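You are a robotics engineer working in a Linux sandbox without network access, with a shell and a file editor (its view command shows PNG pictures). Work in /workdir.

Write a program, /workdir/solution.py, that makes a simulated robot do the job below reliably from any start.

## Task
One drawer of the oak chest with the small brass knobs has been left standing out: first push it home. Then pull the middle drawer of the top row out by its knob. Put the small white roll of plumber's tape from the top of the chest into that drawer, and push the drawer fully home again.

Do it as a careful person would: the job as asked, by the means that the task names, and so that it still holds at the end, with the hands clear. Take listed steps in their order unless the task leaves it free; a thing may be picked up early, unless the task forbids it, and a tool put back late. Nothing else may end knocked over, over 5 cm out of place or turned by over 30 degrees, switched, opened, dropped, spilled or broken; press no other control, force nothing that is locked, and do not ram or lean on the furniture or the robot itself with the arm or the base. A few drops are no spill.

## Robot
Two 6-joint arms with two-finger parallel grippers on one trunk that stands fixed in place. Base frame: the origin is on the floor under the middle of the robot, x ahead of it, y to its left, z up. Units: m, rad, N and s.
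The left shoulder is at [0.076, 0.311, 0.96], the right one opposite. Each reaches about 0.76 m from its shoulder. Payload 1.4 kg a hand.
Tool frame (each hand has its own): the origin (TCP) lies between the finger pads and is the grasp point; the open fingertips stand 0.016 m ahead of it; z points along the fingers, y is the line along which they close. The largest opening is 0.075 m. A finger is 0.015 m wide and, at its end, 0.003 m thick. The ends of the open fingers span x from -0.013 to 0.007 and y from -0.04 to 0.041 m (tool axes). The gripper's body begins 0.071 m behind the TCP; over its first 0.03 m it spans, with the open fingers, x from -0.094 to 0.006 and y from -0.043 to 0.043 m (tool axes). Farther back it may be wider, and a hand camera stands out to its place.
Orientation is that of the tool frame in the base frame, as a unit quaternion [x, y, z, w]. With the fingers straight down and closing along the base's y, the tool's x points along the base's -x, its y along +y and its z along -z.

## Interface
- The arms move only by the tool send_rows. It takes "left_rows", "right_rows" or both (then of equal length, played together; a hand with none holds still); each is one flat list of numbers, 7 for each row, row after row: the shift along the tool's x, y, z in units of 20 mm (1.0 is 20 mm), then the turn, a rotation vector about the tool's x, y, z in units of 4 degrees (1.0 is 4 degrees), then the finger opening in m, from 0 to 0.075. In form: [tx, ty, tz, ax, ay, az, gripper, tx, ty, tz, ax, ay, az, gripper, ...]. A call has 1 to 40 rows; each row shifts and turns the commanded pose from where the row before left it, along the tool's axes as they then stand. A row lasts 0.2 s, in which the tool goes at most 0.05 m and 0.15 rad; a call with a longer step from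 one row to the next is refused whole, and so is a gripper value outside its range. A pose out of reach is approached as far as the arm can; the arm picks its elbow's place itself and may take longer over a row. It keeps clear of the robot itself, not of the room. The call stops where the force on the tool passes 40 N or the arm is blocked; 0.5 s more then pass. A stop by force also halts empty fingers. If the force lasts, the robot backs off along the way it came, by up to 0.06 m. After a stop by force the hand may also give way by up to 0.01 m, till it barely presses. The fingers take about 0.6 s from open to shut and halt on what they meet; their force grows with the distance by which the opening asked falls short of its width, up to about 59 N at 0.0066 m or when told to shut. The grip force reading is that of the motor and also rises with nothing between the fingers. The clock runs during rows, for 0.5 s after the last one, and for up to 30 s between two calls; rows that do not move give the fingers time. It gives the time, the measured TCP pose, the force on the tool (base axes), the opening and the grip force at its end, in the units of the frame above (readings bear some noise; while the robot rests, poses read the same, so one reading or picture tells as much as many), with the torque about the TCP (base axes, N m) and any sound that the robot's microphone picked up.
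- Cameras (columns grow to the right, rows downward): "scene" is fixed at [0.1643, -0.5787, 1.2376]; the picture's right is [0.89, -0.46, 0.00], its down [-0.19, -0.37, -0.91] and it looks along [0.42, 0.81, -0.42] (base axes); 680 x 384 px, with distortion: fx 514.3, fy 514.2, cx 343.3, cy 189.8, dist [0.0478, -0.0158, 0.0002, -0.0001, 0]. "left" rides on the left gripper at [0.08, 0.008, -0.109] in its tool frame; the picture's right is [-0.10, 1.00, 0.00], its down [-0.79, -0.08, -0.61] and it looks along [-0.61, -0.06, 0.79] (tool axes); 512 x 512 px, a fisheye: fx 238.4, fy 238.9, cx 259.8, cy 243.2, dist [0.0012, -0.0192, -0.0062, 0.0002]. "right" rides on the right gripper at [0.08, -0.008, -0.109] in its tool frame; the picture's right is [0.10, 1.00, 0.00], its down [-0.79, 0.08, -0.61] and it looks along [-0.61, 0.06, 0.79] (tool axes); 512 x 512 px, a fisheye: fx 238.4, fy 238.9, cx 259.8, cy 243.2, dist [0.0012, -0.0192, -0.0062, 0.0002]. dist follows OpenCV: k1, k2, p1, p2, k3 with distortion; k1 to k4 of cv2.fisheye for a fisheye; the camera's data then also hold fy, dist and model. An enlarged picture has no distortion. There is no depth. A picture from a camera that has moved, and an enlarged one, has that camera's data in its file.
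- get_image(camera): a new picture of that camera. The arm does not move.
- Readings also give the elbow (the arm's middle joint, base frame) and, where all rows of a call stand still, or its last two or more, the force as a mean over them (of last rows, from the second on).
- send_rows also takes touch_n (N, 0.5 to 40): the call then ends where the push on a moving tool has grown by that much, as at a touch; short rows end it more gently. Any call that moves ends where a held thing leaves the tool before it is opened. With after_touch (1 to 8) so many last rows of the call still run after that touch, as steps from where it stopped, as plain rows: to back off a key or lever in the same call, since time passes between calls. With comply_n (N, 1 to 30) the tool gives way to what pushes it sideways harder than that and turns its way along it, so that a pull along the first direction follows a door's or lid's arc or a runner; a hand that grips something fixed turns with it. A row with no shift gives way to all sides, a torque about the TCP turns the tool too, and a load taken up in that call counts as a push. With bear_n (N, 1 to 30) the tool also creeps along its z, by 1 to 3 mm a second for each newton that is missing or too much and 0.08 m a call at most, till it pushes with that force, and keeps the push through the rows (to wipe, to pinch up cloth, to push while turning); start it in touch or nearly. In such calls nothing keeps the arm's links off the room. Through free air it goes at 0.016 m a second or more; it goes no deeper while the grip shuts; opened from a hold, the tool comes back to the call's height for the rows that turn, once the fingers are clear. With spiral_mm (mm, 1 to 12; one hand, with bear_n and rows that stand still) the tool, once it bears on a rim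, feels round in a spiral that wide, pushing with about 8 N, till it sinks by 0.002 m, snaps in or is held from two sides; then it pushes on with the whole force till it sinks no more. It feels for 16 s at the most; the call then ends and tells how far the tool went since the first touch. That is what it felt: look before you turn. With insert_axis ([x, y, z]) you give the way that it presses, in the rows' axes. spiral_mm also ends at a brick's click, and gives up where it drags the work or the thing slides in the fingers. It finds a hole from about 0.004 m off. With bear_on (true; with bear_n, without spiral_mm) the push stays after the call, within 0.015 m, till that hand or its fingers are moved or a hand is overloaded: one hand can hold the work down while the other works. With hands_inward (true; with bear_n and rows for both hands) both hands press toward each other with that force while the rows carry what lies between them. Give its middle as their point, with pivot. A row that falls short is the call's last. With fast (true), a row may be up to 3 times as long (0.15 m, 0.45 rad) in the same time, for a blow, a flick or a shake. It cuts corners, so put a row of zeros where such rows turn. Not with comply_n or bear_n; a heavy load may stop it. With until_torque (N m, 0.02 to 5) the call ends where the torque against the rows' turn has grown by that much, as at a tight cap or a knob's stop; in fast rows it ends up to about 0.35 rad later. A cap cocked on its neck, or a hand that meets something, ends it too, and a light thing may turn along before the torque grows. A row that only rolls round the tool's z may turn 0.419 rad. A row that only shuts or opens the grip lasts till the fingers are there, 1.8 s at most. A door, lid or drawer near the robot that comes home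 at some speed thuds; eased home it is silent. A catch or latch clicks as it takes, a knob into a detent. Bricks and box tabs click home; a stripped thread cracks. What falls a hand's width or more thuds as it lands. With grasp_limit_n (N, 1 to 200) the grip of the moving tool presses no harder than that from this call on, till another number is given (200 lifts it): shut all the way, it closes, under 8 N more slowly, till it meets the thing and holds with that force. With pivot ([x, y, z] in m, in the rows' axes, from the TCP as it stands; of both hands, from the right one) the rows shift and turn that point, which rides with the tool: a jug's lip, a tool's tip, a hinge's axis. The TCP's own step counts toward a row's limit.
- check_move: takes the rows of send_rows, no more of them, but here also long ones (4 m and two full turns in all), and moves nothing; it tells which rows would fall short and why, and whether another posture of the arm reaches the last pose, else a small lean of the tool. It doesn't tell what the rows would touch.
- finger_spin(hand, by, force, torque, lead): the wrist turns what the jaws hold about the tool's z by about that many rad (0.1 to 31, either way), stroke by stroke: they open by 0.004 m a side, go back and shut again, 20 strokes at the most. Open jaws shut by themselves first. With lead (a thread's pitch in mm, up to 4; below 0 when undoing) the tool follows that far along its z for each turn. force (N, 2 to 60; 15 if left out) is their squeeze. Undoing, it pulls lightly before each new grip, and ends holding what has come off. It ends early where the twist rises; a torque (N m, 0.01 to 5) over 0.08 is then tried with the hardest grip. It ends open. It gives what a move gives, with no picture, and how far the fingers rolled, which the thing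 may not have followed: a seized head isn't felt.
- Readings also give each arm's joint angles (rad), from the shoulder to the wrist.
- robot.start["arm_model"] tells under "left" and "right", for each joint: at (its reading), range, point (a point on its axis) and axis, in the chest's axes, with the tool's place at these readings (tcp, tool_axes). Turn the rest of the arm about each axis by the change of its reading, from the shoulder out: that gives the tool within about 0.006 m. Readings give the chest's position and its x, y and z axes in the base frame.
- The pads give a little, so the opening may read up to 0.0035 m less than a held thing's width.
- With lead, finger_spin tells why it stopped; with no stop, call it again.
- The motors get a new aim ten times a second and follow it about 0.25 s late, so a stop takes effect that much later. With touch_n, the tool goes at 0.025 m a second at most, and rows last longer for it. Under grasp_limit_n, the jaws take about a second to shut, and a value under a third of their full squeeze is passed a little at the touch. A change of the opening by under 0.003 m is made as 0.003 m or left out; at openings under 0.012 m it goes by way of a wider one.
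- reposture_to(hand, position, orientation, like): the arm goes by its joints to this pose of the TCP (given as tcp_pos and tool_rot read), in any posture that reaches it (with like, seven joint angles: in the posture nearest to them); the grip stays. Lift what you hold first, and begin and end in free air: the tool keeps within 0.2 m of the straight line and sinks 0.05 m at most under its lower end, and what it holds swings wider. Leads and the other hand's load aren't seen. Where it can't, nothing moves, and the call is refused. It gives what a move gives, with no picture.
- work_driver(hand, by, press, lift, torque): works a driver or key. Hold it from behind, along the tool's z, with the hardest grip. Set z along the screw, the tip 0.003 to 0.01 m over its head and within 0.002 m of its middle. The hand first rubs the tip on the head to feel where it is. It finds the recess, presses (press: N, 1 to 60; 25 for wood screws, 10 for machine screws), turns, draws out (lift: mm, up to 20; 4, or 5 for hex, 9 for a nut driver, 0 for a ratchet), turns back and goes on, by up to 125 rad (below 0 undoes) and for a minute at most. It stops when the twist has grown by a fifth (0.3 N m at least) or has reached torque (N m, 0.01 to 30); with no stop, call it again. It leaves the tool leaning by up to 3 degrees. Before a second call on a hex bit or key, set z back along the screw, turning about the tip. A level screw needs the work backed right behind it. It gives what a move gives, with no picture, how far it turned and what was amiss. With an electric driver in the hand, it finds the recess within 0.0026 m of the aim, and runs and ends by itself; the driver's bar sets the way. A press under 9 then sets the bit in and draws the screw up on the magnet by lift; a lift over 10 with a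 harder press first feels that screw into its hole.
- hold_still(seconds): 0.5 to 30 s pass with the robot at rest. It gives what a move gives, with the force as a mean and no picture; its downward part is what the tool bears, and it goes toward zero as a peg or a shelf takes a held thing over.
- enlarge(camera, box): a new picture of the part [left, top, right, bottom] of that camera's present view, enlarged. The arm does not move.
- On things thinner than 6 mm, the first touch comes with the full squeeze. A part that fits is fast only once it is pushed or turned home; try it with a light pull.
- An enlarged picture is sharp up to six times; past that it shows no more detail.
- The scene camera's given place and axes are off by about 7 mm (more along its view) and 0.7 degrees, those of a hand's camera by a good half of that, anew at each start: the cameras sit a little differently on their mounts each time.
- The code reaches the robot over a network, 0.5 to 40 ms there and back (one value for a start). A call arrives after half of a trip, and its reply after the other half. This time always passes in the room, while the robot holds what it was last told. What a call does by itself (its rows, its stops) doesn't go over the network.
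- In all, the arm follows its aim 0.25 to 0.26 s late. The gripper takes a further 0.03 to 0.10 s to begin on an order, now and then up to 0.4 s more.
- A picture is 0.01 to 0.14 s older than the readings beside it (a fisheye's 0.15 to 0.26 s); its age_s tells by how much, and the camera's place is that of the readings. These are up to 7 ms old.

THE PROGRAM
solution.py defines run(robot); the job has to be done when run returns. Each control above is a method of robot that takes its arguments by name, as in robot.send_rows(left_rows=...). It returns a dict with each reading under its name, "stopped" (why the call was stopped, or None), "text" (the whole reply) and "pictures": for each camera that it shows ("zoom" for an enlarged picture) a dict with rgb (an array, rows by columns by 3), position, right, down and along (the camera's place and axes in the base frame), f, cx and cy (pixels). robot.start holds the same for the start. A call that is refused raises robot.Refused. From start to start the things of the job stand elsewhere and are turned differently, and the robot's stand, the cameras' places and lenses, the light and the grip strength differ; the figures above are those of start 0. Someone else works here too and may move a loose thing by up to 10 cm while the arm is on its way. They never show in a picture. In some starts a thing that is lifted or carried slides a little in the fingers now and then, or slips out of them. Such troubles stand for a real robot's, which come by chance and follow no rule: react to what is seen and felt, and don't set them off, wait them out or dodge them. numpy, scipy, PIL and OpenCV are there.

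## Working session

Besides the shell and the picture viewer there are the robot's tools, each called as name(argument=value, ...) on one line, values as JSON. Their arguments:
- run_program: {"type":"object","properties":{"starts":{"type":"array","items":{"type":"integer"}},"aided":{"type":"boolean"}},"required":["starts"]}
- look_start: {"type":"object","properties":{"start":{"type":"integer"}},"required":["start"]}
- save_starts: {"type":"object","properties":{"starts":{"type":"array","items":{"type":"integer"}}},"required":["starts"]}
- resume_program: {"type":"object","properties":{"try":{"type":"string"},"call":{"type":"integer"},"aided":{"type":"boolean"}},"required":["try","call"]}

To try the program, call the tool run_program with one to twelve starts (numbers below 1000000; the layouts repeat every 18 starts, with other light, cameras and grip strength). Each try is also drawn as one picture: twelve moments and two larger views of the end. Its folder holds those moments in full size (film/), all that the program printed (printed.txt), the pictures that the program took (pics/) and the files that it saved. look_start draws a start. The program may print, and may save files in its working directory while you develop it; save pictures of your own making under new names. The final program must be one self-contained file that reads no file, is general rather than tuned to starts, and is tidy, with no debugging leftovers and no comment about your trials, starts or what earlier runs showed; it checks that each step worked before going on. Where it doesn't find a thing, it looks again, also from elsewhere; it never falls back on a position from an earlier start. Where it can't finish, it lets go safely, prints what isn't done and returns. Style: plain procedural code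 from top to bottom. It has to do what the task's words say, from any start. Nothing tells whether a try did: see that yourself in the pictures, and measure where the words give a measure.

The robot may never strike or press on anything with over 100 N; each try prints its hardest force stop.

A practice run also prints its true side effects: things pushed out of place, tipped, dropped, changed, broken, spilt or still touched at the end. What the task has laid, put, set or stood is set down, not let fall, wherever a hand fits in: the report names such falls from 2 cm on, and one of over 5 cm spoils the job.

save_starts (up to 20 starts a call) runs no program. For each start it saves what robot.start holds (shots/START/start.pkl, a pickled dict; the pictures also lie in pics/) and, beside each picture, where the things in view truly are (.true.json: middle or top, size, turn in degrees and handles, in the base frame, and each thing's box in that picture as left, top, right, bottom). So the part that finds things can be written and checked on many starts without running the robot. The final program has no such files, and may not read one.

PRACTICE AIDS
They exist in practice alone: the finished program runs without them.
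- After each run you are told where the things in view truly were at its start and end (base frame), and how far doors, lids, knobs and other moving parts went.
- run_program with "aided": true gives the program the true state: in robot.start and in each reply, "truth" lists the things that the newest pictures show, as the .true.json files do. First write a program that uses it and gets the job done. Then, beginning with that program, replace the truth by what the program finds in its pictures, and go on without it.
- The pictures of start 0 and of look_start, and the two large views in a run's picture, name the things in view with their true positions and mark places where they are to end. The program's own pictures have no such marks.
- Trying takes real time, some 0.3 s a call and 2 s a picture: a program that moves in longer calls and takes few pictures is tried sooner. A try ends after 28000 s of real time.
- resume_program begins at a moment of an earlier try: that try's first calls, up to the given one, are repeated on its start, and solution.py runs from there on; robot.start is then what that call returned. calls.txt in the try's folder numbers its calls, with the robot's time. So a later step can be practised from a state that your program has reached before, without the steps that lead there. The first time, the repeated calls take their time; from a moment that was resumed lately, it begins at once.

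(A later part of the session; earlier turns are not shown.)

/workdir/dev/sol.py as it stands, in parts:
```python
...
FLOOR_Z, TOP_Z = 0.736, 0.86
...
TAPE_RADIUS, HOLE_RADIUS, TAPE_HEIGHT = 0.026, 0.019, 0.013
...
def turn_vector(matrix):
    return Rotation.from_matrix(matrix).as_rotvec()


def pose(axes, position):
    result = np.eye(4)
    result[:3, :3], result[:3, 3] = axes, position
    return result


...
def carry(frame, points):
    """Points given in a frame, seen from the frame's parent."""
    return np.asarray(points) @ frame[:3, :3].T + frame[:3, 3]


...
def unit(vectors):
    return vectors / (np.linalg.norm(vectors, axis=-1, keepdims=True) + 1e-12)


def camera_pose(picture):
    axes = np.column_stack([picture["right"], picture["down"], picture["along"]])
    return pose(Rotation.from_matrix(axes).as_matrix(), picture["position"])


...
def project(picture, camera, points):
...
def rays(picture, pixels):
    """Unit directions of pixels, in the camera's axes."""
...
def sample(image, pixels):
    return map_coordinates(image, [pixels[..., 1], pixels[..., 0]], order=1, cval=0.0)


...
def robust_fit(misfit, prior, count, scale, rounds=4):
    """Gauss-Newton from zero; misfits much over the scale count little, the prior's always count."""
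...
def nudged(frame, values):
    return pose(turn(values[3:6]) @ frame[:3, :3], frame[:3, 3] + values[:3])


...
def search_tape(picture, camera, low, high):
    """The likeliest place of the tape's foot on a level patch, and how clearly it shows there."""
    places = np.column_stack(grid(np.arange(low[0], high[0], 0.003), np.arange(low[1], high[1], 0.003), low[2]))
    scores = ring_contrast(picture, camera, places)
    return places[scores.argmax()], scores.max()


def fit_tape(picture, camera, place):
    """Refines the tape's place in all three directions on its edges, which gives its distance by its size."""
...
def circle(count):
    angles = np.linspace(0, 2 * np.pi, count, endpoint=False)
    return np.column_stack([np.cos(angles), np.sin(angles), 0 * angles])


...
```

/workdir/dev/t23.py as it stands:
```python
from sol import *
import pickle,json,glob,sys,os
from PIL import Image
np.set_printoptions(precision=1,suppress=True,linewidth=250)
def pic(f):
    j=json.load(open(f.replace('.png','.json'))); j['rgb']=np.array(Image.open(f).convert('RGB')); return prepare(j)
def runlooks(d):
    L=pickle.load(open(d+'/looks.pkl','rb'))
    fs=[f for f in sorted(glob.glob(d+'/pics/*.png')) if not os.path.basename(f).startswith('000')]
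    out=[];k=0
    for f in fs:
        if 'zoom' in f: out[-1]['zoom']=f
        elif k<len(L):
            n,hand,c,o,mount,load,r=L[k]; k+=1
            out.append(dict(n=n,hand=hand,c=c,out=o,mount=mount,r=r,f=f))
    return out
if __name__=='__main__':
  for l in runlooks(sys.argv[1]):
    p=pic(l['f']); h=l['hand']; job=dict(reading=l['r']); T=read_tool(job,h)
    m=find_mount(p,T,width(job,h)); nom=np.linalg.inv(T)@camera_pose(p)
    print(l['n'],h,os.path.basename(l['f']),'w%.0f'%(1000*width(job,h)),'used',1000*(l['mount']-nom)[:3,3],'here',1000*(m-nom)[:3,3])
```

```bash
cd /workdir/dev && cat > t24.py <<'P'
from t23 import *
import re
for run in sys.argv[1:]:
  for l in runlooks(run):
    if 'zoom' not in l: continue
    p=pic(l['f']); z=pic(l['zoom']); c=l['c']@np.linalg.inv(camera_pose(p))@camera_pose(z)
    mid=rays(z,np.array(z['rgb'].shape[1::-1])/2)@c[:3,:3].T
    res=[]
    for dz in np.arange(-0.04,0.0401,0.005):
        pl=c[:3,3]+mid*(TOP_Z+dz-c[2,3])/mid[2]
        a,s=search_tape(z,c,pl-[0.04,0.04,0],pl+0.04); res.append((s,dz,a))
    s0=[r for r in res if abs(r[1])<1e-6][0]
    s,dz,a=max(res,key=lambda r:r[0]); b,s1=fit_tape(z,c,a); b2,s2=fit_tape(z,c,b); b0,s3=fit_tape(z,c,s0[2])
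    print(run[-7:],l['n'],l['hand'],'level %.2f'%s0[0],1000*b0,'%.2f'%s3,'| free %.2f'%s,1000*b,'%.2f'%s1,1000*b2,'%.2f'%s2,'cam',1000*c[:3,3])
P
python t24.py ../runs/015_start39 ../runs/015_start48 ../runs/015_start42 ../runs/013_start12
```

```text
start39 41 right level 0.37 [156.1 -97.8 865.4] 0.54 | free 0.95 [ 140.7 -125.7  879.1] 0.45 [ 140.7 -125.7  879.1] 0.45 cam [  70.5 -253.4  969.1]
start39 48 right level 0.56 [ 151.3 -119.5  860.6] 0.52 | free 1.00 [ 119.1 -139.8  878.5] 0.50 [ 120.  -139.5  877.9] 0.51 cam [ -40.9 -230.1  992.8]
start39 52 right level 0.73 [ 157.1 -123.6  863. ] 0.54 | free 0.98 [ 141.9 -133.1  872. ] 0.53 [ 142.2 -132.8  871.7] 0.54 cam [  29.2 -194.8  966.4]
start39 66 right level 0.48 [ 138.4 -113.5  860.6] 0.49 | free 1.00 [ 110.8 -140.2  879.4] 0.49 [ 110.8 -140.2  879.4] 0.49 cam [ -10.6 -252.2  990.4]
start39 73 right level 0.69 [ 133.2 -120.4  861.5] 0.52 | free 1.00 [ 105.3 -137.1  876.7] 0.49 [ 105.9 -136.8  876.4] 0.50 cam [ -57.9 -226.3  991.7]
start39 76 right level 0.68 [ 138.8 -122.5  863.6] 0.54 | free 1.00 [ 125.5 -131.4  871.7] 0.54 [ 125.8 -131.1  871.4] 0.55 cam [  13.5 -194.6  965.8]
start39 89 right level 0.72 [ 113.6 -122.3  860.3] 0.50 | free 0.99 [  88.4 -139.6  876.1] 0.48 [  88.7 -139.3  875.8] 0.50 cam [ -55.5 -227.3  992.1]
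start39 93 right level 0.74 [ 115.4 -124.   861.5] 0.53 | free 1.00 [ 106.5 -130.   866.7] 0.54 [ 106.5 -130.   866.7] 0.55 cam [  -5.6 -196.1  964.1]
start39 108 left level 0.58 [  83.  -161.7  860.3] 0.82 | free 0.94 [  82.6 -161.8  860.5] 0.80 [  83.2 -161.8  860.2] 0.82 cam [-115.8 -111.2  985.4]
start39 112 left level 1.00 [  83.  -162.4  861.2] 0.80 | free 1.00 [  83.  -162.4  861.2] 0.80 [  83.  -162.4  861.2] 0.81 cam [-121.1 -159.3  993.5]
start39 117 left level 1.00 [  84.1 -162.7  859.7] 0.85 | free 1.00 [  84.1 -162.7  859.7] 0.85 [  84.1 -162.7  859.7] 0.85 cam [ -60.5 -158.   966.3]
start48 44 left level 1.00 [128.5 146.9 865.7] 0.73 | free 1.00 [128.2 147.1 866.1] 0.74 [128.8 146.5 865.2] 0.76 cam [  20.   277.2 1057.4]
start48 47 left level 0.98 [128.7 141.7 856.4] 0.41 | free 1.00 [123.5 158.9 874.8] 0.69 [123.5 158.9 874.8] 0.71 cam [  91.8  266.3 1034.6]
start48 58 left level 1.00 [109.7 151.4 865.1] 0.73 | free 1.00 [109.6 151.7 865.5] 0.75 [109.6 151.7 865.5] 0.76 cam [  21.6  295.8 1058.1]
start48 62 left level 1.00 [108.7 151.6 867.5] 0.73 | free 1.00 [108.8 151.6 867.6] 0.78 [108.8 151.6 867.6] 0.79 cam [  72.   269.6 1032.3]
start48 75 left level 1.00 [ 67.2 155.8 860.6] 0.86 | free 1.00 [ 67.2 155.8 860.6] 0.86 [ 68.1 155.5 860.3] 0.88 cam [-142.   195.6  959.2]
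start48 79 left level 0.39 [ 70.2 154.6 861.2] 0.94 | free 1.00 [ 68.8 155.  861.7] 0.92 [ 69.7 154.7 861.4] 0.94 cam [-85.8 190.9 928.7]
start42 37 right level 1.00 [214.8 -35.1 864.8] 0.76 | free 1.00 [214.5 -35.6 865.2] 0.75 [214.8 -35.  864.6] 0.78 cam [  98.7 -189.3 1030.2]
start42 40 right level 1.00 [217.3 -60.2 868.1] 0.58 | free 1.00 [217.  -60.6 868.5] 0.65 [217.  -60.6 868.5] 0.66 cam [ 158.9 -155.3 1005.5]
start42 55 right level 1.00 [137.7 -89.5 860.3] 0.88 | free 1.00 [137.7 -89.5 860.3] 0.88 [136.2 -89.8 860.9] 0.89 cam [ -65.6 -130.7  948.5]
start12 46 left level 1.00 [109.8 131.4 860.9] 0.76 | free 1.00 [109.2 131.2 861.6] 0.68 [110.1 131.5 860.4] 0.76 cam [ -47.3   82.2 1061.2]
start12 49 left level 0.95 [105.3 134.2 869.6] 0.58 | free 1.00 [105.  134.1 869.9] 0.66 [105.  134.1 869.9] 0.68 cam [  19.5   69.7 1032.6]
start12 63 left level 1.00 [ 58.1 135.4 858.5] 0.90 | free 1.00 [ 58.1 135.4 858.5] 0.90 [ 58.1 135.4 858.5] 0.90 cam [-154.   138.3  954.9]
start12 67 left level 0.80 [ 57.4 135.4 858.2] 0.92 | free 0.81 [ 47.2 135.7 861.4] 0.60 [ 58.6 135.4 857.8] 0.93 cam [-94.7 140.2 921.6]
```

```bash
cd /workdir/dev && cat > t25.py <<'P'
from t23 import *
def draw(z,c,place,col,im):
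    r=circle(64)
    for pts in (place+TAPE_HEIGHT*Z+TAPE_RADIUS*r,place+TAPE_HEIGHT*Z+HOLE_RADIUS*r,place+TAPE_RADIUS*r):
        for u in project(z,c,pts): cv2.circle(im,(int(round(u[0])),int(round(u[1]))),1,col,-1)
tiles=[]
for run,ns in (('015_start39',(41,48,52,93)),('015_start48',(44,47)),('015_start42',(37,40))):
  for l in runlooks('../runs/'+run):
    if 'zoom' not in l or l['n'] not in ns: continue
    p=pic(l['f']); z=pic(l['zoom']); c=l['c']@np.linalg.inv(camera_pose(p))@camera_pose(z)
    mid=rays(z,np.array(z['rgb'].shape[1::-1])/2)@c[:3,:3].T
    res=[]
    for dz in np.arange(-0.04,0.0401,0.005):
        pl=c[:3,3]+mid*(TOP_Z+dz-c[2,3])/mid[2]
        a,s=search_tape(z,c,pl-[0.04,0.04,0],pl+0.04); res.append((s,dz,a))
    s,dz,a=max(res,key=lambda r:r[0]); b,s1=fit_tape(z,c,a)
    im=z['rgb'].copy(); draw(z,c,b,(0,0,255),im)
    pale=np.clip(8*z['blue']/(z['red']+10)*32,0,255).astype(np.uint8)
    u=project(z,c,b+0.006*Z).astype(int); h=170
    crop=lambda I: cv2.resize(cv2.getRectSubPix(I,(2*h,2*h),(float(u[0]),float(u[1]))),(400,400))
    tiles.append(np.vstack([crop(im),crop(np.dstack([pale]*3))]))
Image.fromarray(np.vstack([np.hstack(tiles[:4]),np.hstack(tiles[4:])])).save('/tmp/m.png')
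P
python t25.py
```

```text
(no output)
```

View /tmp/m.png

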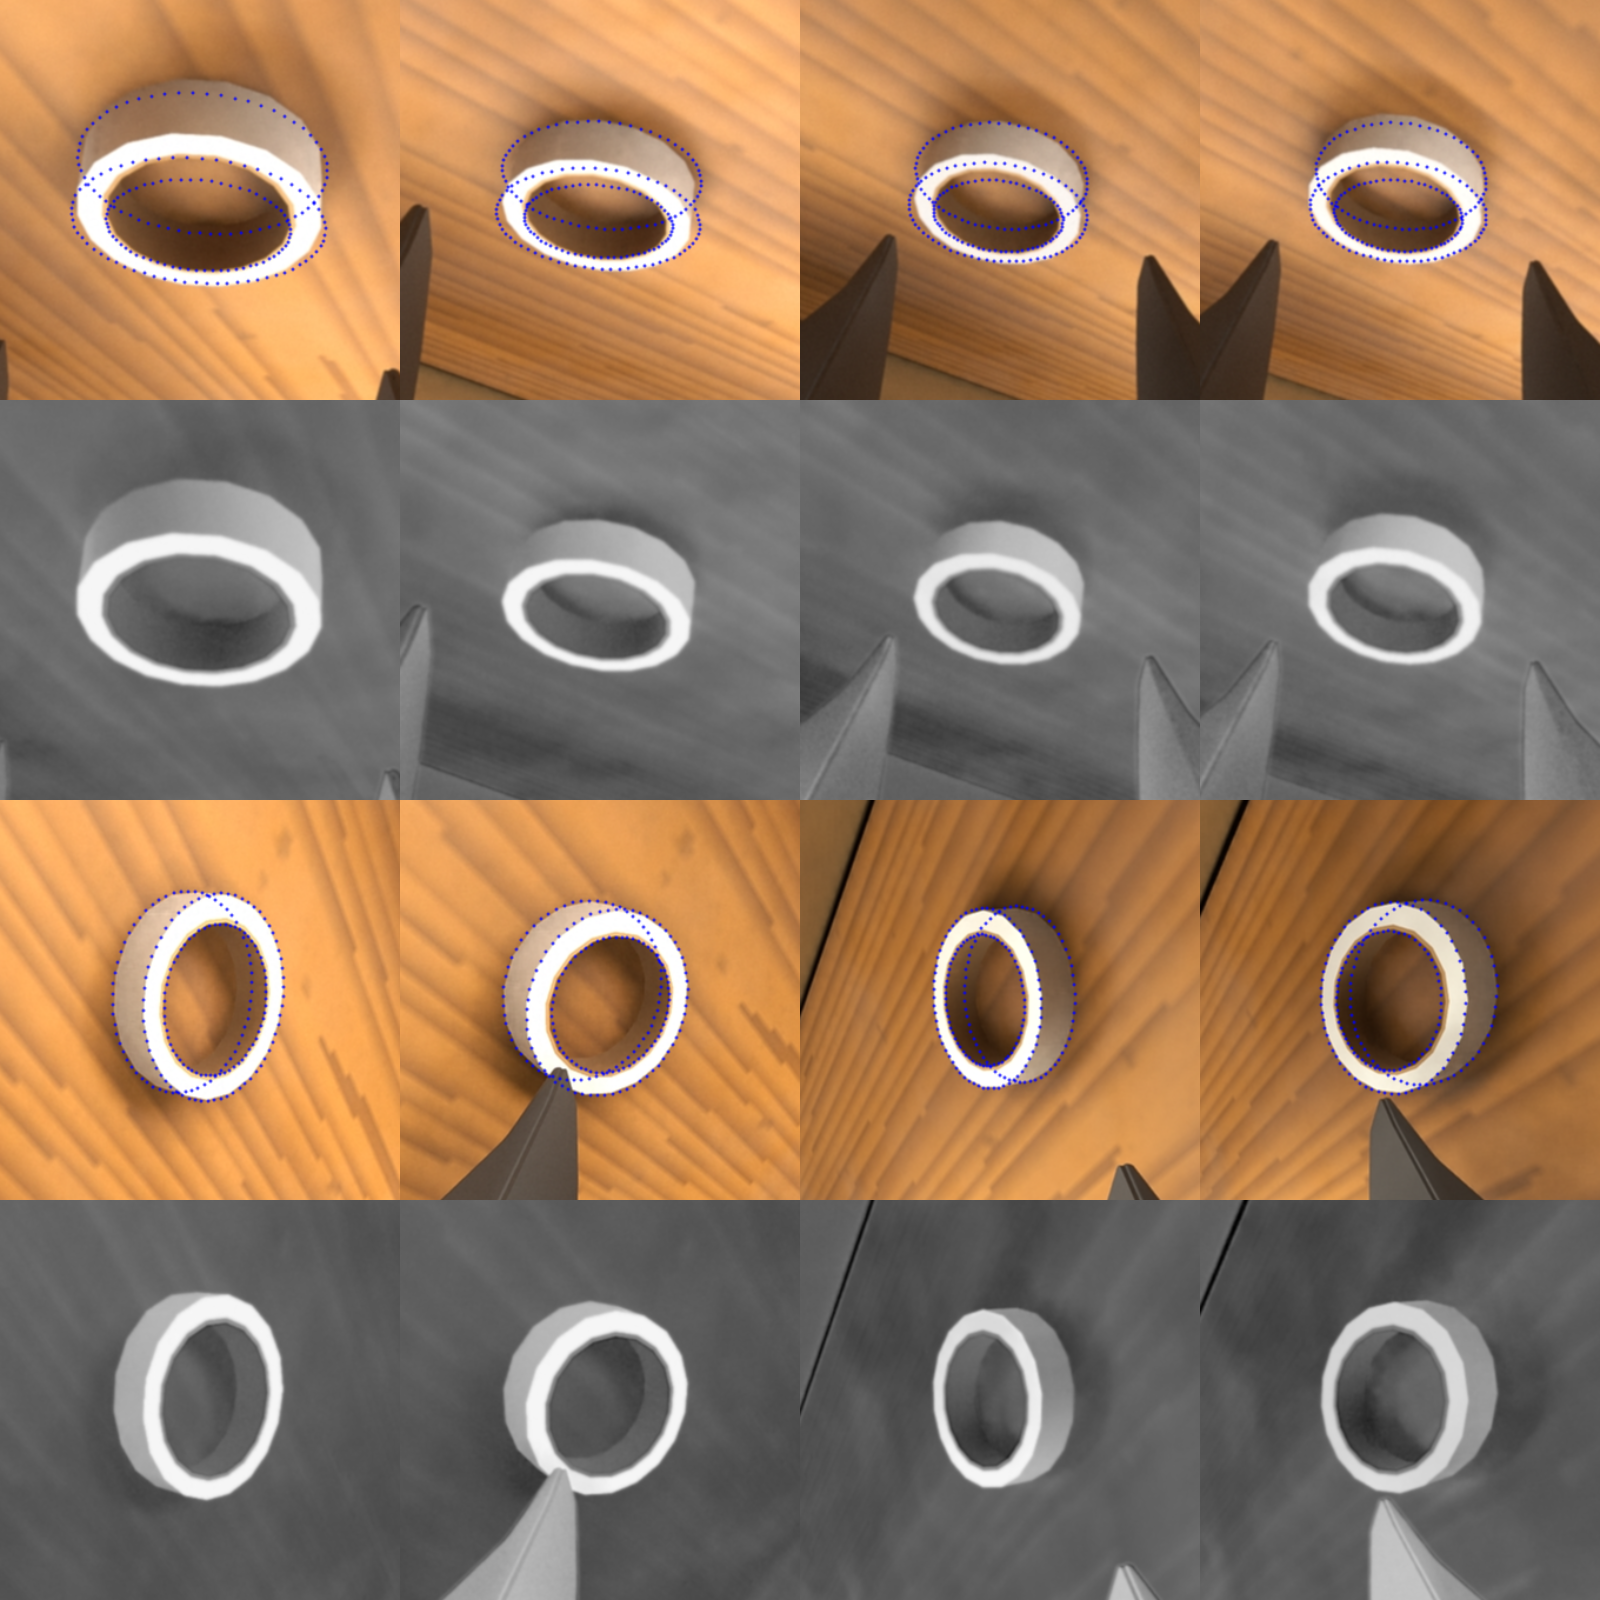

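```bash
cd /workdir/dev && cat > zooms.py <<'P'
# cache of all zoom sightings: (name, zoom picture, camera, fisheye picture, camera, truth)
from t23 import *
import re
def collect(runs):
    out=[]
    for run in runs:
        if not os.path.exists(run+'/looks.pkl'): continue
        t=open(run+'/debug.txt').read()
        for l in runlooks(run):
            if 'zoom' not in l: continue
            m=re.search(r'#%d enlarge.*TAPE \[(.*?)\]'%(l['n']+1),t)
            tr=np.array(m.group(1).split(),float)/1000*[1,1,0]+TOP_Z*Z if m else None
            out.append((run[-11:].split('/')[-1]+' #%d %s'%(l['n'],l['hand'][0]),l,tr))
    return out
def load(l):
    p=pic(l['f']); z=pic(l['zoom']); c=l['c']@np.linalg.inv(camera_pose(p))@camera_pose(z)
    mid=rays(z,np.array(z['rgb'].shape[1::-1])/2)@c[:3,:3].T
    return z,c,p,c[:3,3]+mid*(TOP_Z-c[2,3])/mid[2]
P
cat > t26.py <<'P'
from zooms import *
def fit5(picture,camera,place,dims=False):
    round_=circle(48)
    near=round_[round_@(camera[:3,3]-place)>2*TAPE_RADIUS]
    def outline(d): return np.vstack([(TAPE_RADIUS)*round_+(TAPE_HEIGHT+d[1])*Z,(HOLE_RADIUS+d[0])*round_+(TAPE_HEIGHT+d[1])*Z,TAPE_RADIUS*near])
    along=np.cross(np.vstack([round_,-round_,near]),Z)
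    pale=picture['blue']/(picture['red']+10)
    tape=pose(np.eye(3),place); mm=0.001*picture['f']/np.linalg.norm(place-camera[:3,3]); d=np.zeros(2)
    for reach in (4,4,3,2,1):
        pts=outline(d); pixels=project(picture,camera,carry(tape,pts))
        normals=unit(project(picture,camera,carry(tape,pts+1e-4*along))-pixels)[:,::-1]*[-1,1]
        steps=np.linspace(-reach,reach,41)*mm
        cand=pixels[:,None]+steps[:,None]*normals[:,None]
        rise=sample(pale,cand+0.5*mm*normals[:,None])-sample(pale,cand-0.5*mm*normals[:,None])
        edges=pixels+steps[rise.argmax(1),None]*normals; found=rise.max(1)>0.05
        def misfit(v): return (np.sum((project(picture,camera,carry(nudged(tape,v),outline(d+dims*v[7:9])))-edges)*normals,1)/mm+v[6])[found]
        v=robust_fit(misfit,lambda v:v/np.array([.02,.02,.02,.15,.15,.001,.3,.002,.002]),9,0.1*reach+0.1)
        res=misfit(v); tape=nudged(tape,v); d=d+dims*v[7:9]
    return tape,np.sum(np.abs(res)<0.6)/len(pts),v[6],d
for name,l,tr in collect(sorted(glob.glob('../runs/01[1345]_*'))):
    z,c,p,pl=load(l)
    a,s=search_tape(z,c,pl-[0.03,0.03,0],pl+0.03); b,s1=fit_tape(z,c,a)
    T,s2,bias,d=fit5(z,c,a,True)
    ref=tr if tr is not None else TOP_Z*Z+b*[1,1,0]
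    print(name,'search %.2f'%s,'old',1000*(b-ref),'%.2f'%s1,'| new',1000*(T[:3,3]-ref),'slant',np.degrees(turn_vector(T[:3,:3]))[:2],'%.2f'%s2,'bias %.2f'%bias,'dims',1000*d,'T' if tr is not None else '', 'rolled' if abs((l['c']@np.linalg.inv(l['mount']))[2,1])>0.3 else '')
P
python t26.py
```

```text
011_start11 #40 r search 0.23 old [-19.8  39.   -1.2] 0.08 | new [-42.9  26.7  11.8] slant [17.1 15.5] 0.17 bias -0.27 dims [-5.3  0.1] T rolled
011_start11 #45 r search 0.21 old [-28.5  25.   -1.8] 0.09 | new [-52.1  36.5  23.1] slant [17.  17.4] 0.12 bias -0.33 dims [-2.5  0.1] T rolled
011_start11 #60 r search 0.35 old [-0.9 -0.4 -0.6] 0.87 | new [ 3.9  0.3 -2.3] slant [ 0.  -0.1] 0.98 bias -0.15 dims [ 1.4 -0. ] T 
011_start11 #65 r search 0.23 old [-26.1 -33.9  -1.8] 0.13 | new [-91.8 -34.3  30.7] slant [-4.1 12.4] 0.13 bias -0.21 dims [ 0.2 -8.8] T 
011_start13 #34 r search 1.00 old [ 5.8 -1.6  0.9] 0.77 | new [ 9.5  2.2 -3.8] slant [-0.7 -0.6] 1.00 bias -0.48 dims [ 2.2 -0.2] T rolled
011_start13 #37 r search 0.06 old [ -16.3 -104.4   -0.3] 0.03 | new [  -5.2 -114.3    0. ] slant [0. 0.] 0.00 bias 0.00 dims [0. 0.] T rolled
011_start13 #42 r search 1.00 old [3.9 3.8 0.3] 0.86 | new [ 7.6  2.  -2.8] slant [-0.1  0.2] 0.96 bias -0.34 dims [ 1.9 -0. ] T rolled
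011_start13 #48 r search 1.00 old [4.8 2.6 1.5] 0.87 | new [ 7.6  0.6 -1. ] slant [0. 0.] 0.95 bias -0.39 dims [2.1 0. ] T rolled
011_start13 #65 r search 1.00 old [ 0.3 -0.2 -0.6] 0.86 | new [ 5.   1.7 -2.8] slant [-0.1  0.1] 0.96 bias -0.35 dims [2.  0.1] T 
011_start13 #71 r search 0.53 old [ 1.7  1.9 -1.2] 0.89 | new [ 5.3  3.5 -3. ] slant [-0.1  0. ] 0.97 bias -0.37 dims [2.  0.1] T 
011_start3 #37 l search 0.14 old [-23.7 -26.4   0.6] 0.12 | new [-65.3 -21.7  17.3] slant [-8.8  8.1] 0.17 bias -0.09 dims [-2.3  0.1] T 
011_start3 #41 l search 0.19 old [-14.8 -28.4  -1.2] 0.12 | new [-59.6 -21.3  15.5] slant [-8.   8.9] 0.16 bias -0.17 dims [-3.   0.1] T 
013_start0 #43 r search 1.00 old [0.6 1.2 0.6] 0.80 | new [ 4.7 -0.8 -3.8] slant [-0.   0.3] 1.00 bias -0.33 dims [ 2.1 -0. ] T rolled
013_start0 #48 r search 1.00 old [ 3.1 -0.   1.5] 0.83 | new [ 6.4 -2.8 -3.2] slant [-0.   0.4] 0.98 bias -0.52 dims [2.4 0. ] T rolled
013_start0 #62 r search 0.86 old [ 0.8  0.  -0.9] 0.87 | new [ 4.3  0.6 -2.2] slant [-0. -0.] 0.97 bias -0.20 dims [1.4 0. ] T 
013_start0 #66 r search 0.16 old [-32.8 -34.6   0. ] 0.13 | new [-101.2  -38.4   33.9] slant [-5.2 12.3] 0.14 bias -0.26 dims [-0.4 -9.6] T 
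013_start1 #92 l search 1.00 old [-0.7  0.3  0.3] 0.74 | new [ 6.5  0.5 -4.7] slant [-0.   0.2] 0.97 bias -0.37 dims [2.3 0.1] T 
013_start1 #95 l search 1.00 old [ 1.9  0.4 -5.1] 0.82 | new [ 5.8  0.2 -8.2] slant [0.3 0.5] 0.98 bias -0.38 dims [2.3 0. ] T 
013_start10 #57 r search 1.00 old [-1.2 -2.  -2.1] 0.86 | new [ 4.2 -1.2 -4.3] slant [-0.2 -0.4] 0.98 bias -0.21 dims [ 1.3 -0. ] T 
013_start10 #60 r search 0.75 old [-2.  -5.9 -1.5] 0.82 | new [ 4.4 -4.5 -4.4] slant [-0.3 -0.4] 0.97 bias -0.27 dims [ 1.1 -0. ] T 
013_start12 #46 l search 1.00 old [-0.2  0.5  0.6] 0.76 | new [ 3.6  1.7 -4.1] slant [-0.1 -0. ] 1.00 bias -0.32 dims [ 2.1 -0. ] T rolled
013_start12 #49 l search 1.00 old [-5.   3.3  9.3] 0.58 | new [-2.9  4.8  6. ] slant [ 0.1 -0.7] 0.93 bias -0.31 dims [ 2.  -0.2] T rolled
013_start12 #63 l search 1.00 old [ 1.8  0.5 -1.5] 0.90 | new [ 4.9  0.5 -3. ] slant [-0.1  0.2] 0.97 bias -0.24 dims [1.4 0.1] T 
013_start12 #67 l search 0.29 old [-32.5  32.9  -0.3] 0.11 | new [-90.8  20.5  32.2] slant [ 5.4 14.4] 0.19 bias -0.17 dims [-2.9 -7.7] T 
013_start6 #35 r search 1.00 old [1.7 1.4 1.5] 0.83 | new [ 4.4  5.  -2.1] slant [-0.4  0.2] 0.97 bias -0.47 dims [ 2.3 -0.1] T rolled
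013_start6 #38 r search 1.00 old [ 4.  -6.4  3.9] 0.77 | new [ 5.9 -2.9  0.1] slant [-0.5 -0.1] 0.98 bias -0.67 dims [ 2.6 -0.2] T rolled
013_start6 #52 r search 1.00 old [-1.5 -0.   0.3] 0.81 | new [ 3.4  1.  -2.2] slant [ 0.  -0.1] 0.98 bias -0.19 dims [ 1.5 -0. ] T 
013_start6 #55 r search 0.45 old [ 0.7 -1.8 -0.6] 0.88 | new [ 3.4 -1.2 -1.9] slant [-0.1 -0.3] 0.96 bias -0.15 dims [ 1.1 -0. ] T 
013_start7 #45 l search 0.24 old [-38.1 -12.9   0. ] 0.11 | new [-52.2   6.4   8.5] slant [-7.  11.8] 0.18 bias -0.10 dims [-3.5  0.1] T 
013_start7 #51 l search 0.10 old [-33.7 -17.1   0.6] 0.12 | new [-47.6  10.1   7.4] slant [-1.2  7.5] 0.21 bias -0.16 dims [-1.5  0.1] T 
014_start37 #95 l search 1.00 old [ 0.   0.  -1.2] 0.86 | new [ 5.4 -0.1 -5. ] slant [-0.1  0.3] 0.99 bias -0.49 dims [2.3 0.2]  
014_start37 #98 l search 0.06 old [0.  0.  0.3] 0.02 | new [0.3 0.9 0. ] slant [0. 0.] 0.00 bias 0.00 dims [0. 0.]  
014_start37 #102 l search 1.00 old [0.  0.  0.3] 0.86 | new [ 5.  -0.1 -3.1] slant [0.1 0.1] 0.96 bias -0.49 dims [2.1 0. ]  
014_start37 #106 l search 1.00 old [ 0.   0.  -3.3] 0.87 | new [ 4.6 -0.4 -7.3] slant [0.  0.3] 1.00 bias -0.76 dims [ 2.6 -0. ]  
014_start40 #52 r search 1.00 old [ 0.   0.  -0.6] 0.80 | new [ 4.5 -2.3 -5.5] slant [-0.6  0.3] 1.00 bias -0.32 dims [ 2.2 -0. ]  rolled
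014_start40 #55 r search 1.00 old [ 0.   0.  -1.2] 0.81 | new [ 2.9 -2.4 -5.3] slant [-0.4  0.1] 1.00 bias -0.38 dims [ 2.2 -0. ]  rolled
014_start40 #68 r search 1.00 old [ 0.   0.  -1.5] 0.83 | new [ 2.9  1.2 -3.1] slant [-0.   0.1] 0.94 bias -0.32 dims [1.9 0.1]  
014_start40 #72 r search 0.32 old [ 0.   0.  -1.5] 0.90 | new [ 2.1  0.8 -2.6] slant [ 0.1 -0.2] 0.96 bias -0.23 dims [1.2 0. ]  
014_start43 #38 l search 0.23 old [ 0.   0.  -1.2] 0.09 | new [-17.7  -5.3   5.7] slant [15.5  1.9] 0.20 bias -0.07 dims [-4.9  0.1]  
014_start43 #41 l search 0.21 old [0. 0. 0.] 0.13 | new [-5.  23.9  3.4] slant [-2.1  6.4] 0.20 bias -0.11 dims [-1.5  0. ]  
014_start44 #41 r search 1.00 old [0.  0.  2.1] 0.68 | new [ 2.9  3.1 -2.9] slant [-0.4 -0.4] 0.98 bias -0.39 dims [ 2.2 -0.4]  rolled
014_start44 #44 r search 1.00 old [0.  0.  1.2] 0.72 | new [ 1.2  2.4 -2.7] slant [-0.9 -0.6] 1.00 bias -0.54 dims [ 2.4 -0.8]  rolled
014_start44 #60 r search 1.00 old [ 0.   0.  -0.9] 0.88 | new [ 2.7  0.2 -2. ] slant [ 0.1 -0.3] 0.97 bias -0.03 dims [ 0.9 -0. ]  
014_start44 #64 r search 0.47 old [ 0.   0.  -0.6] 0.81 | new [ 6.2  0.8 -3.3] slant [-0.2  0.1] 0.99 bias -0.21 dims [1.2 0. ]  
014_start47 #41 r search 0.68 old [0.  0.  2.1] 0.83 | new [ 5.2 -2.1 -1.6] slant [ 0.3 -0.3] 0.92 bias -0.38 dims [2.1 0.1]  rolled
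014_start47 #44 r search 0.84 old [0.  0.  1.2] 0.79 | new [ 1.4 -1.2  0.2] slant [-0.3 -0.6] 0.89 bias -0.04 dims [ 0.9 -0.1]  rolled
014_start47 #60 r search 0.58 old [ 0.   0.  -0.9] 0.87 | new [ 3.4  0.6 -2.2] slant [0. 0.] 0.97 bias -0.19 dims [1.2 0. ]  
014_start47 #64 r search 0.21 old [0. 0. 6.] 0.23 | new [-56.6 -25.1  26.8] slant [-4.   9.8] 0.20 bias -0.27 dims [ 5.2 -7.9]  
014_start51 #45 l search 1.00 old [ 0.   0.  -0.6] 0.90 | new [ 2.9 -0.6 -2. ] slant [ 0.  -0.2] 0.98 bias -0.17 dims [ 1.1 -0. ]  
014_start51 #48 l search 0.66 old [ 0.   0.  -1.2] 0.92 | new [ 3.5 -0.8 -3.3] slant [0.1 0.3] 0.96 bias -0.47 dims [1.9 0.1]  
014_start52 #40 l search 0.41 old [0. 0. 0.] 0.91 | new [ 4.2 -0.9 -1.3] slant [-0.  -0.6] 1.00 bias -0.09 dims [1.2 0.1]  
014_start52 #46 l search 0.17 old [ 0.   0.  -1.5] 0.11 | new [-42.1  -2.1  14.4] slant [9.9 9.2] 0.13 bias -0.22 dims [-1.3  0.8]  
014_start53 #39 l search 1.00 old [ 0.   0.  -0.9] 0.87 | new [ 4.9  0.1 -3.5] slant [-0.1  0.2] 0.95 bias -0.42 dims [2.  0.1]  
014_start53 #43 l search 0.96 old [ 0.   0.  -1.8] 0.90 | new [ 3.4 -0.1 -3.8] slant [-0.   0.3] 0.98 bias -0.51 dims [2.  0.2]  
015_start36 #43 r search 1.00 old [0.  0.  0.6] 0.79 | new [ 4.2 -0.5 -4.2] slant [-0.2  0.3] 0.99 bias -0.27 dims [ 2. -0.]  rolled
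015_start36 #46 r search 1.00 old [0. 0. 0.] 0.77 | new [ 3.7 -1.5 -5.3] slant [-0.4  0.5] 0.97 bias -0.48 dims [ 2.3 -0.1]  rolled
015_start36 #61 r search 0.99 old [ 0.   0.  -0.9] 0.88 | new [ 2.7  0.7 -2. ] slant [0.1 0. ] 0.98 bias -0.15 dims [ 1.1 -0. ]  
015_start36 #64 r search 0.21 old [0.  0.  8.1] 0.23 | new [-74.1 -24.7  41.3] slant [-1.1 16.4] 0.14 bias -0.39 dims [  0.5 -11.1]  
015_start38 #42 r search 1.00 old [0.  0.  1.2] 0.75 | new [ 3.6  3.6 -4.5] slant [-0.7  0. ] 1.00 bias -0.71 dims [ 2.7 -0.1]  rolled
015_start38 #45 r search 1.00 old [0. 0. 3.] 0.68 | new [ 1.5  2.6 -1.2] slant [-0.4 -0.1] 0.96 bias -0.37 dims [ 2.2 -0.3]  rolled
015_start38 #59 r search 1.00 old [ 0.   0.  -1.5] 0.90 | new [ 4.1  0.1 -3.3] slant [-0.   0.3] 0.98 bias -0.32 dims [2.  0.2]  
015_start38 #63 r search 0.25 old [0.  0.  7.8] 0.20 | new [-60.9  -8.1  31.7] slant [-3.9 11.9] 0.16 bias -0.11 dims [-0.8 -8.5]  
015_start39 #41 r search 0.39 old [0.  0.  6.6] 0.52 | new [-10.7 -18.7  13.4] slant [ 6.5 -3.3] 1.00 bias -0.31 dims [2.1 0.1]  
015_start39 #48 r search 0.58 old [0.  0.  2.7] 0.52 | new [-13.8  -8.7   8.5] slant [ 6.5 -1.9] 0.96 bias -0.41 dims [2.2 0.1]  
015_start39 #52 r search 0.76 old [0. 0. 3.] 0.54 | new [-5.1 -3.3  4.1] slant [ 6.7 -2.7] 0.97 bias -0.66 dims [2.5 0. ]  
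015_start39 #66 r search 0.47 old [0.  0.  0.6] 0.49 | new [-17.1 -17.5  22.7] slant [ 6.7 -2.3] 0.97 bias -0.40 dims [  2.3 -13. ]  
015_start39 #73 r search 0.60 old [0.  0.  0.9] 0.51 | new [-14.4  -9.    7. ] slant [ 6.6 -1.5] 0.97 bias -0.50 dims [2.4 0.1]  
015_start39 #76 r search 0.71 old [0.  0.  3.3] 0.54 | new [-4.7 -3.3  4.2] slant [ 6.8 -2.4] 0.98 bias -0.47 dims [2.3 0.1]  
015_start39 #89 r search 0.73 old [0.  0.  0.3] 0.50 | new [-13.1  -9.4   6.7] slant [ 6.6 -1.6] 0.97 bias -0.42 dims [2.3 0. ]  
015_start39 #93 r search 0.75 old [0.  0.  1.5] 0.53 | new [-6.  -5.9 16.3] slant [ 6.8 -2.1] 1.00 bias -0.43 dims [  2.2 -13.1]  
015_start39 #108 l search 0.25 old [ 0.   0.  -1.8] 0.09 | new [-50.7  11.1  39.1] slant [  1.6 -36.6] 0.05 bias -0.00 dims [1.4 0.5]  
015_start39 #112 l search 1.00 old [0.  0.  1.5] 0.80 | new [ 4.9  0.  -1.5] slant [0.1 0.1] 0.95 bias -0.27 dims [2.  0.1]  
015_start39 #117 l search 1.00 old [0. 0. 0.] 0.86 | new [ 4.1 -0.1 -2.8] slant [0.  0.3] 0.92 bias -0.41 dims [2.2 0.1]  
015_start41 #46 l search 1.00 old [ 0.   0.  -0.3] 0.90 | new [ 5.1 -1.1 -2.9] slant [-0.   0.1] 0.98 bias -0.35 dims [2.  0.1]  
015_start41 #49 l search 1.00 old [ 0.   0.  -1.5] 0.92 | new [ 2.9 -0.8 -3.2] slant [0.1 0.3] 0.99 bias -0.43 dims [1.9 0.1]  
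015_start42 #37 r search 1.00 old [0.  0.  4.5] 0.75 | new [3.3 4.4 0.3] slant [ 0.2 -0.6] 1.00 bias -0.41 dims [ 2.2 -0. ]  rolled
015_start42 #40 r search 0.86 old [0.  0.  8.4] 0.58 | new [1.6 2.3 4.9] slant [ 0.1 -1.1] 1.00 bias -0.53 dims [ 2.3 -0.1]  rolled
015_start42 #55 r search 0.64 old [0.  0.  0.6] 0.89 | new [ 4.9  1.  -1.3] slant [-0.3 -0.2] 0.97 bias -0.37 dims [2.1 0.1]  
015_start45 #38 l search 1.00 old [ 0.   0.  -1.2] 0.89 | new [ 2.9 -0.6 -2.8] slant [0.  0.1] 0.94 bias -0.37 dims [ 1.8 -0.1]  
015_start45 #41 l search 1.00 old [ 0.   0.  -1.2] 0.91 | new [ 3.2 -0.7 -3.2] slant [-0.   0.5] 1.00 bias -0.59 dims [ 2.3 -0. ]  
015_start46 #56 r search 1.00 old [ 0.  0. -3.] 0.88 | new [ 2.2  0.4 -3.9] slant [-0.1 -0.3] 0.98 bias -0.23 dims [ 1.1 -0.1]  
015_start46 #62 r search 0.46 old [ 0.   0.  -1.5] 0.90 | new [ 4.   1.1 -3.3] slant [-0.1 -0.3] 0.97 bias -0.36 dims [1.3 0. ]  
015_start48 #44 l search 1.00 old [0.  0.  5.7] 0.72 | new [ 2.8 -3.4  1. ] slant [ 0.4 -0.3] 0.99 bias -0.38 dims [ 2.2 -0.1]  rolled
015_start48 #47 l search 0.84 old [ 0.   0.  -3.9] 0.41 | new [-4.7 15.7 12.2] slant [ 0.3 -1.3] 0.97 bias -0.18 dims [ 1.9 -0.1]  rolled
015_start48 #58 l search 1.00 old [0.  0.  5.1] 0.72 | new [ 2.1 -3.3  1. ] slant [ 0.6 -0.6] 0.99 bias -0.36 dims [ 2.2 -0.2]  rolled
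015_start48 #62 l search 1.00 old [0.  0.  7.2] 0.73 | new [ 0.7 -1.7  4.8] slant [ 0.6 -0.8] 1.00 bias -0.19 dims [ 1.9 -0.1]  rolled
015_start48 #75 l search 1.00 old [0. 0. 0.] 0.88 | new [ 2.8 -0.3 -1.4] slant [0.9 0.4] 0.97 bias -0.25 dims [1.7 0.1]  
015_start48 #79 l search 0.18 old [0. 0. 0.] 0.13 | new [-90.6  14.7  52.5] slant [10.  15.9] 0.13 bias -0.53 dims [  1.8 -10.4]  
015_start49 #44 r search 1.00 old [0.  0.  5.1] 0.67 | new [3.6 3.1 0.6] slant [-0.6 -1.3] 0.97 bias -0.43 dims [ 2.2 -0.2]  rolled
015_start49 #50 r search 1.00 old [0.  0.  2.7] 0.74 | new [ 2.7  3.9 -3. ] slant [-0.7 -1.2] 0.99 bias -0.87 dims [ 2.8 -0.3]  rolled
015_start49 #64 r search 1.00 old [ 0.   0.  -1.2] 0.89 | new [ 2.6  0.2 -2.4] slant [0. 0.] 0.97 bias -0.17 dims [1.2 0. ]  
015_start49 #68 r search 0.29 old [0. 0. 9.] 0.16 | new [-58.9  -6.5  33.7] slant [-1.7 12.9] 0.13 bias -0.11 dims [-1.5 -9. ]  
015_start50 #53 l search 1.00 old [ 0.   0.  -0.3] 0.91 | new [ 5.7 -2.4 -3. ] slant [0.  0.2] 1.00 bias -0.33 dims [2.2 0.2]  
015_start50 #56 l search 0.04 old [0.  0.  3.3] 0.10 | new [-65.9  58.9  31.2] slant [10.3 17.9] 0.11 bias 0.00 dims [ 5.6 -0.1]  
015_start50 #61 l search 1.00 old [0.  0.  1.5] 0.79 | new [ 1.8 -4.5 -3.6] slant [ 0.2 -0.3] 1.00 bias -0.31 dims [ 2.1 -0. ]  rolled
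015_start50 #64 l search 1.00 old [0.  0.  0.6] 0.77 | new [ 0.4 -3.1 -3.5] slant [ 0.  -0.4] 0.99 bias -0.32 dims [ 2.1 -0.1]  rolled
015_start50 #76 l search 0.49 old [ 0.   0.  -0.6] 0.92 | new [ 5.8 -1.3 -3.1] slant [0.1 0.3] 1.00 bias -0.31 dims [2.1 0.2]  
015_start50 #80 l search 0.16 old [ 0.   0.  -1.2] 0.13 | new [-64.3   5.3  31. ] slant [ 6.  10.8] 0.17 bias -0.38 dims [ 0.2 -8.5]  
015_start55 #56 l search 1.00 old [0.  0.  5.7] 0.70 | new [ 5.9 -1.   1.9] slant [-2.2 -0.8] 0.97 bias -0.42 dims [2.1 0.1]  
015_start55 #59 l search 1.00 old [0.  0.  3.9] 0.81 | new [ 3.9 -0.7  1.1] slant [-2.4 -0.9] 1.00 bias -0.36 dims [1.9 0. ]  
015_start65 #40 r search 0.20 old [ 0.   0.  -0.6] 0.09 | new [-23.9   4.9  23.4] slant [21.  15.4] 0.12 bias -0.23 dims [-5.3  0.2]  rolled
015_start65 #46 r search 0.20 old [ 0.   0.  -0.3] 0.11 | new [-45.6   4.5  31.8] slant [18.6 17.5] 0.11 bias -0.33 dims [-3.2  0.2]  rolled
015_start65 #63 r search 0.36 old [ 0.   0.  -0.6] 0.88 | new [ 3.9  0.7 -2.2] slant [ 0.2 -0.2] 0.96 bias -0.14 dims [ 1. -0.]  
015_start65 #67 r search 0.28 old [0.  0.  7.8] 0.20 | new [-75.  -23.   39.8] slant [-2.8 14.6] 0.16 bias -0.46 dims [  0.8 -10.5]  
```

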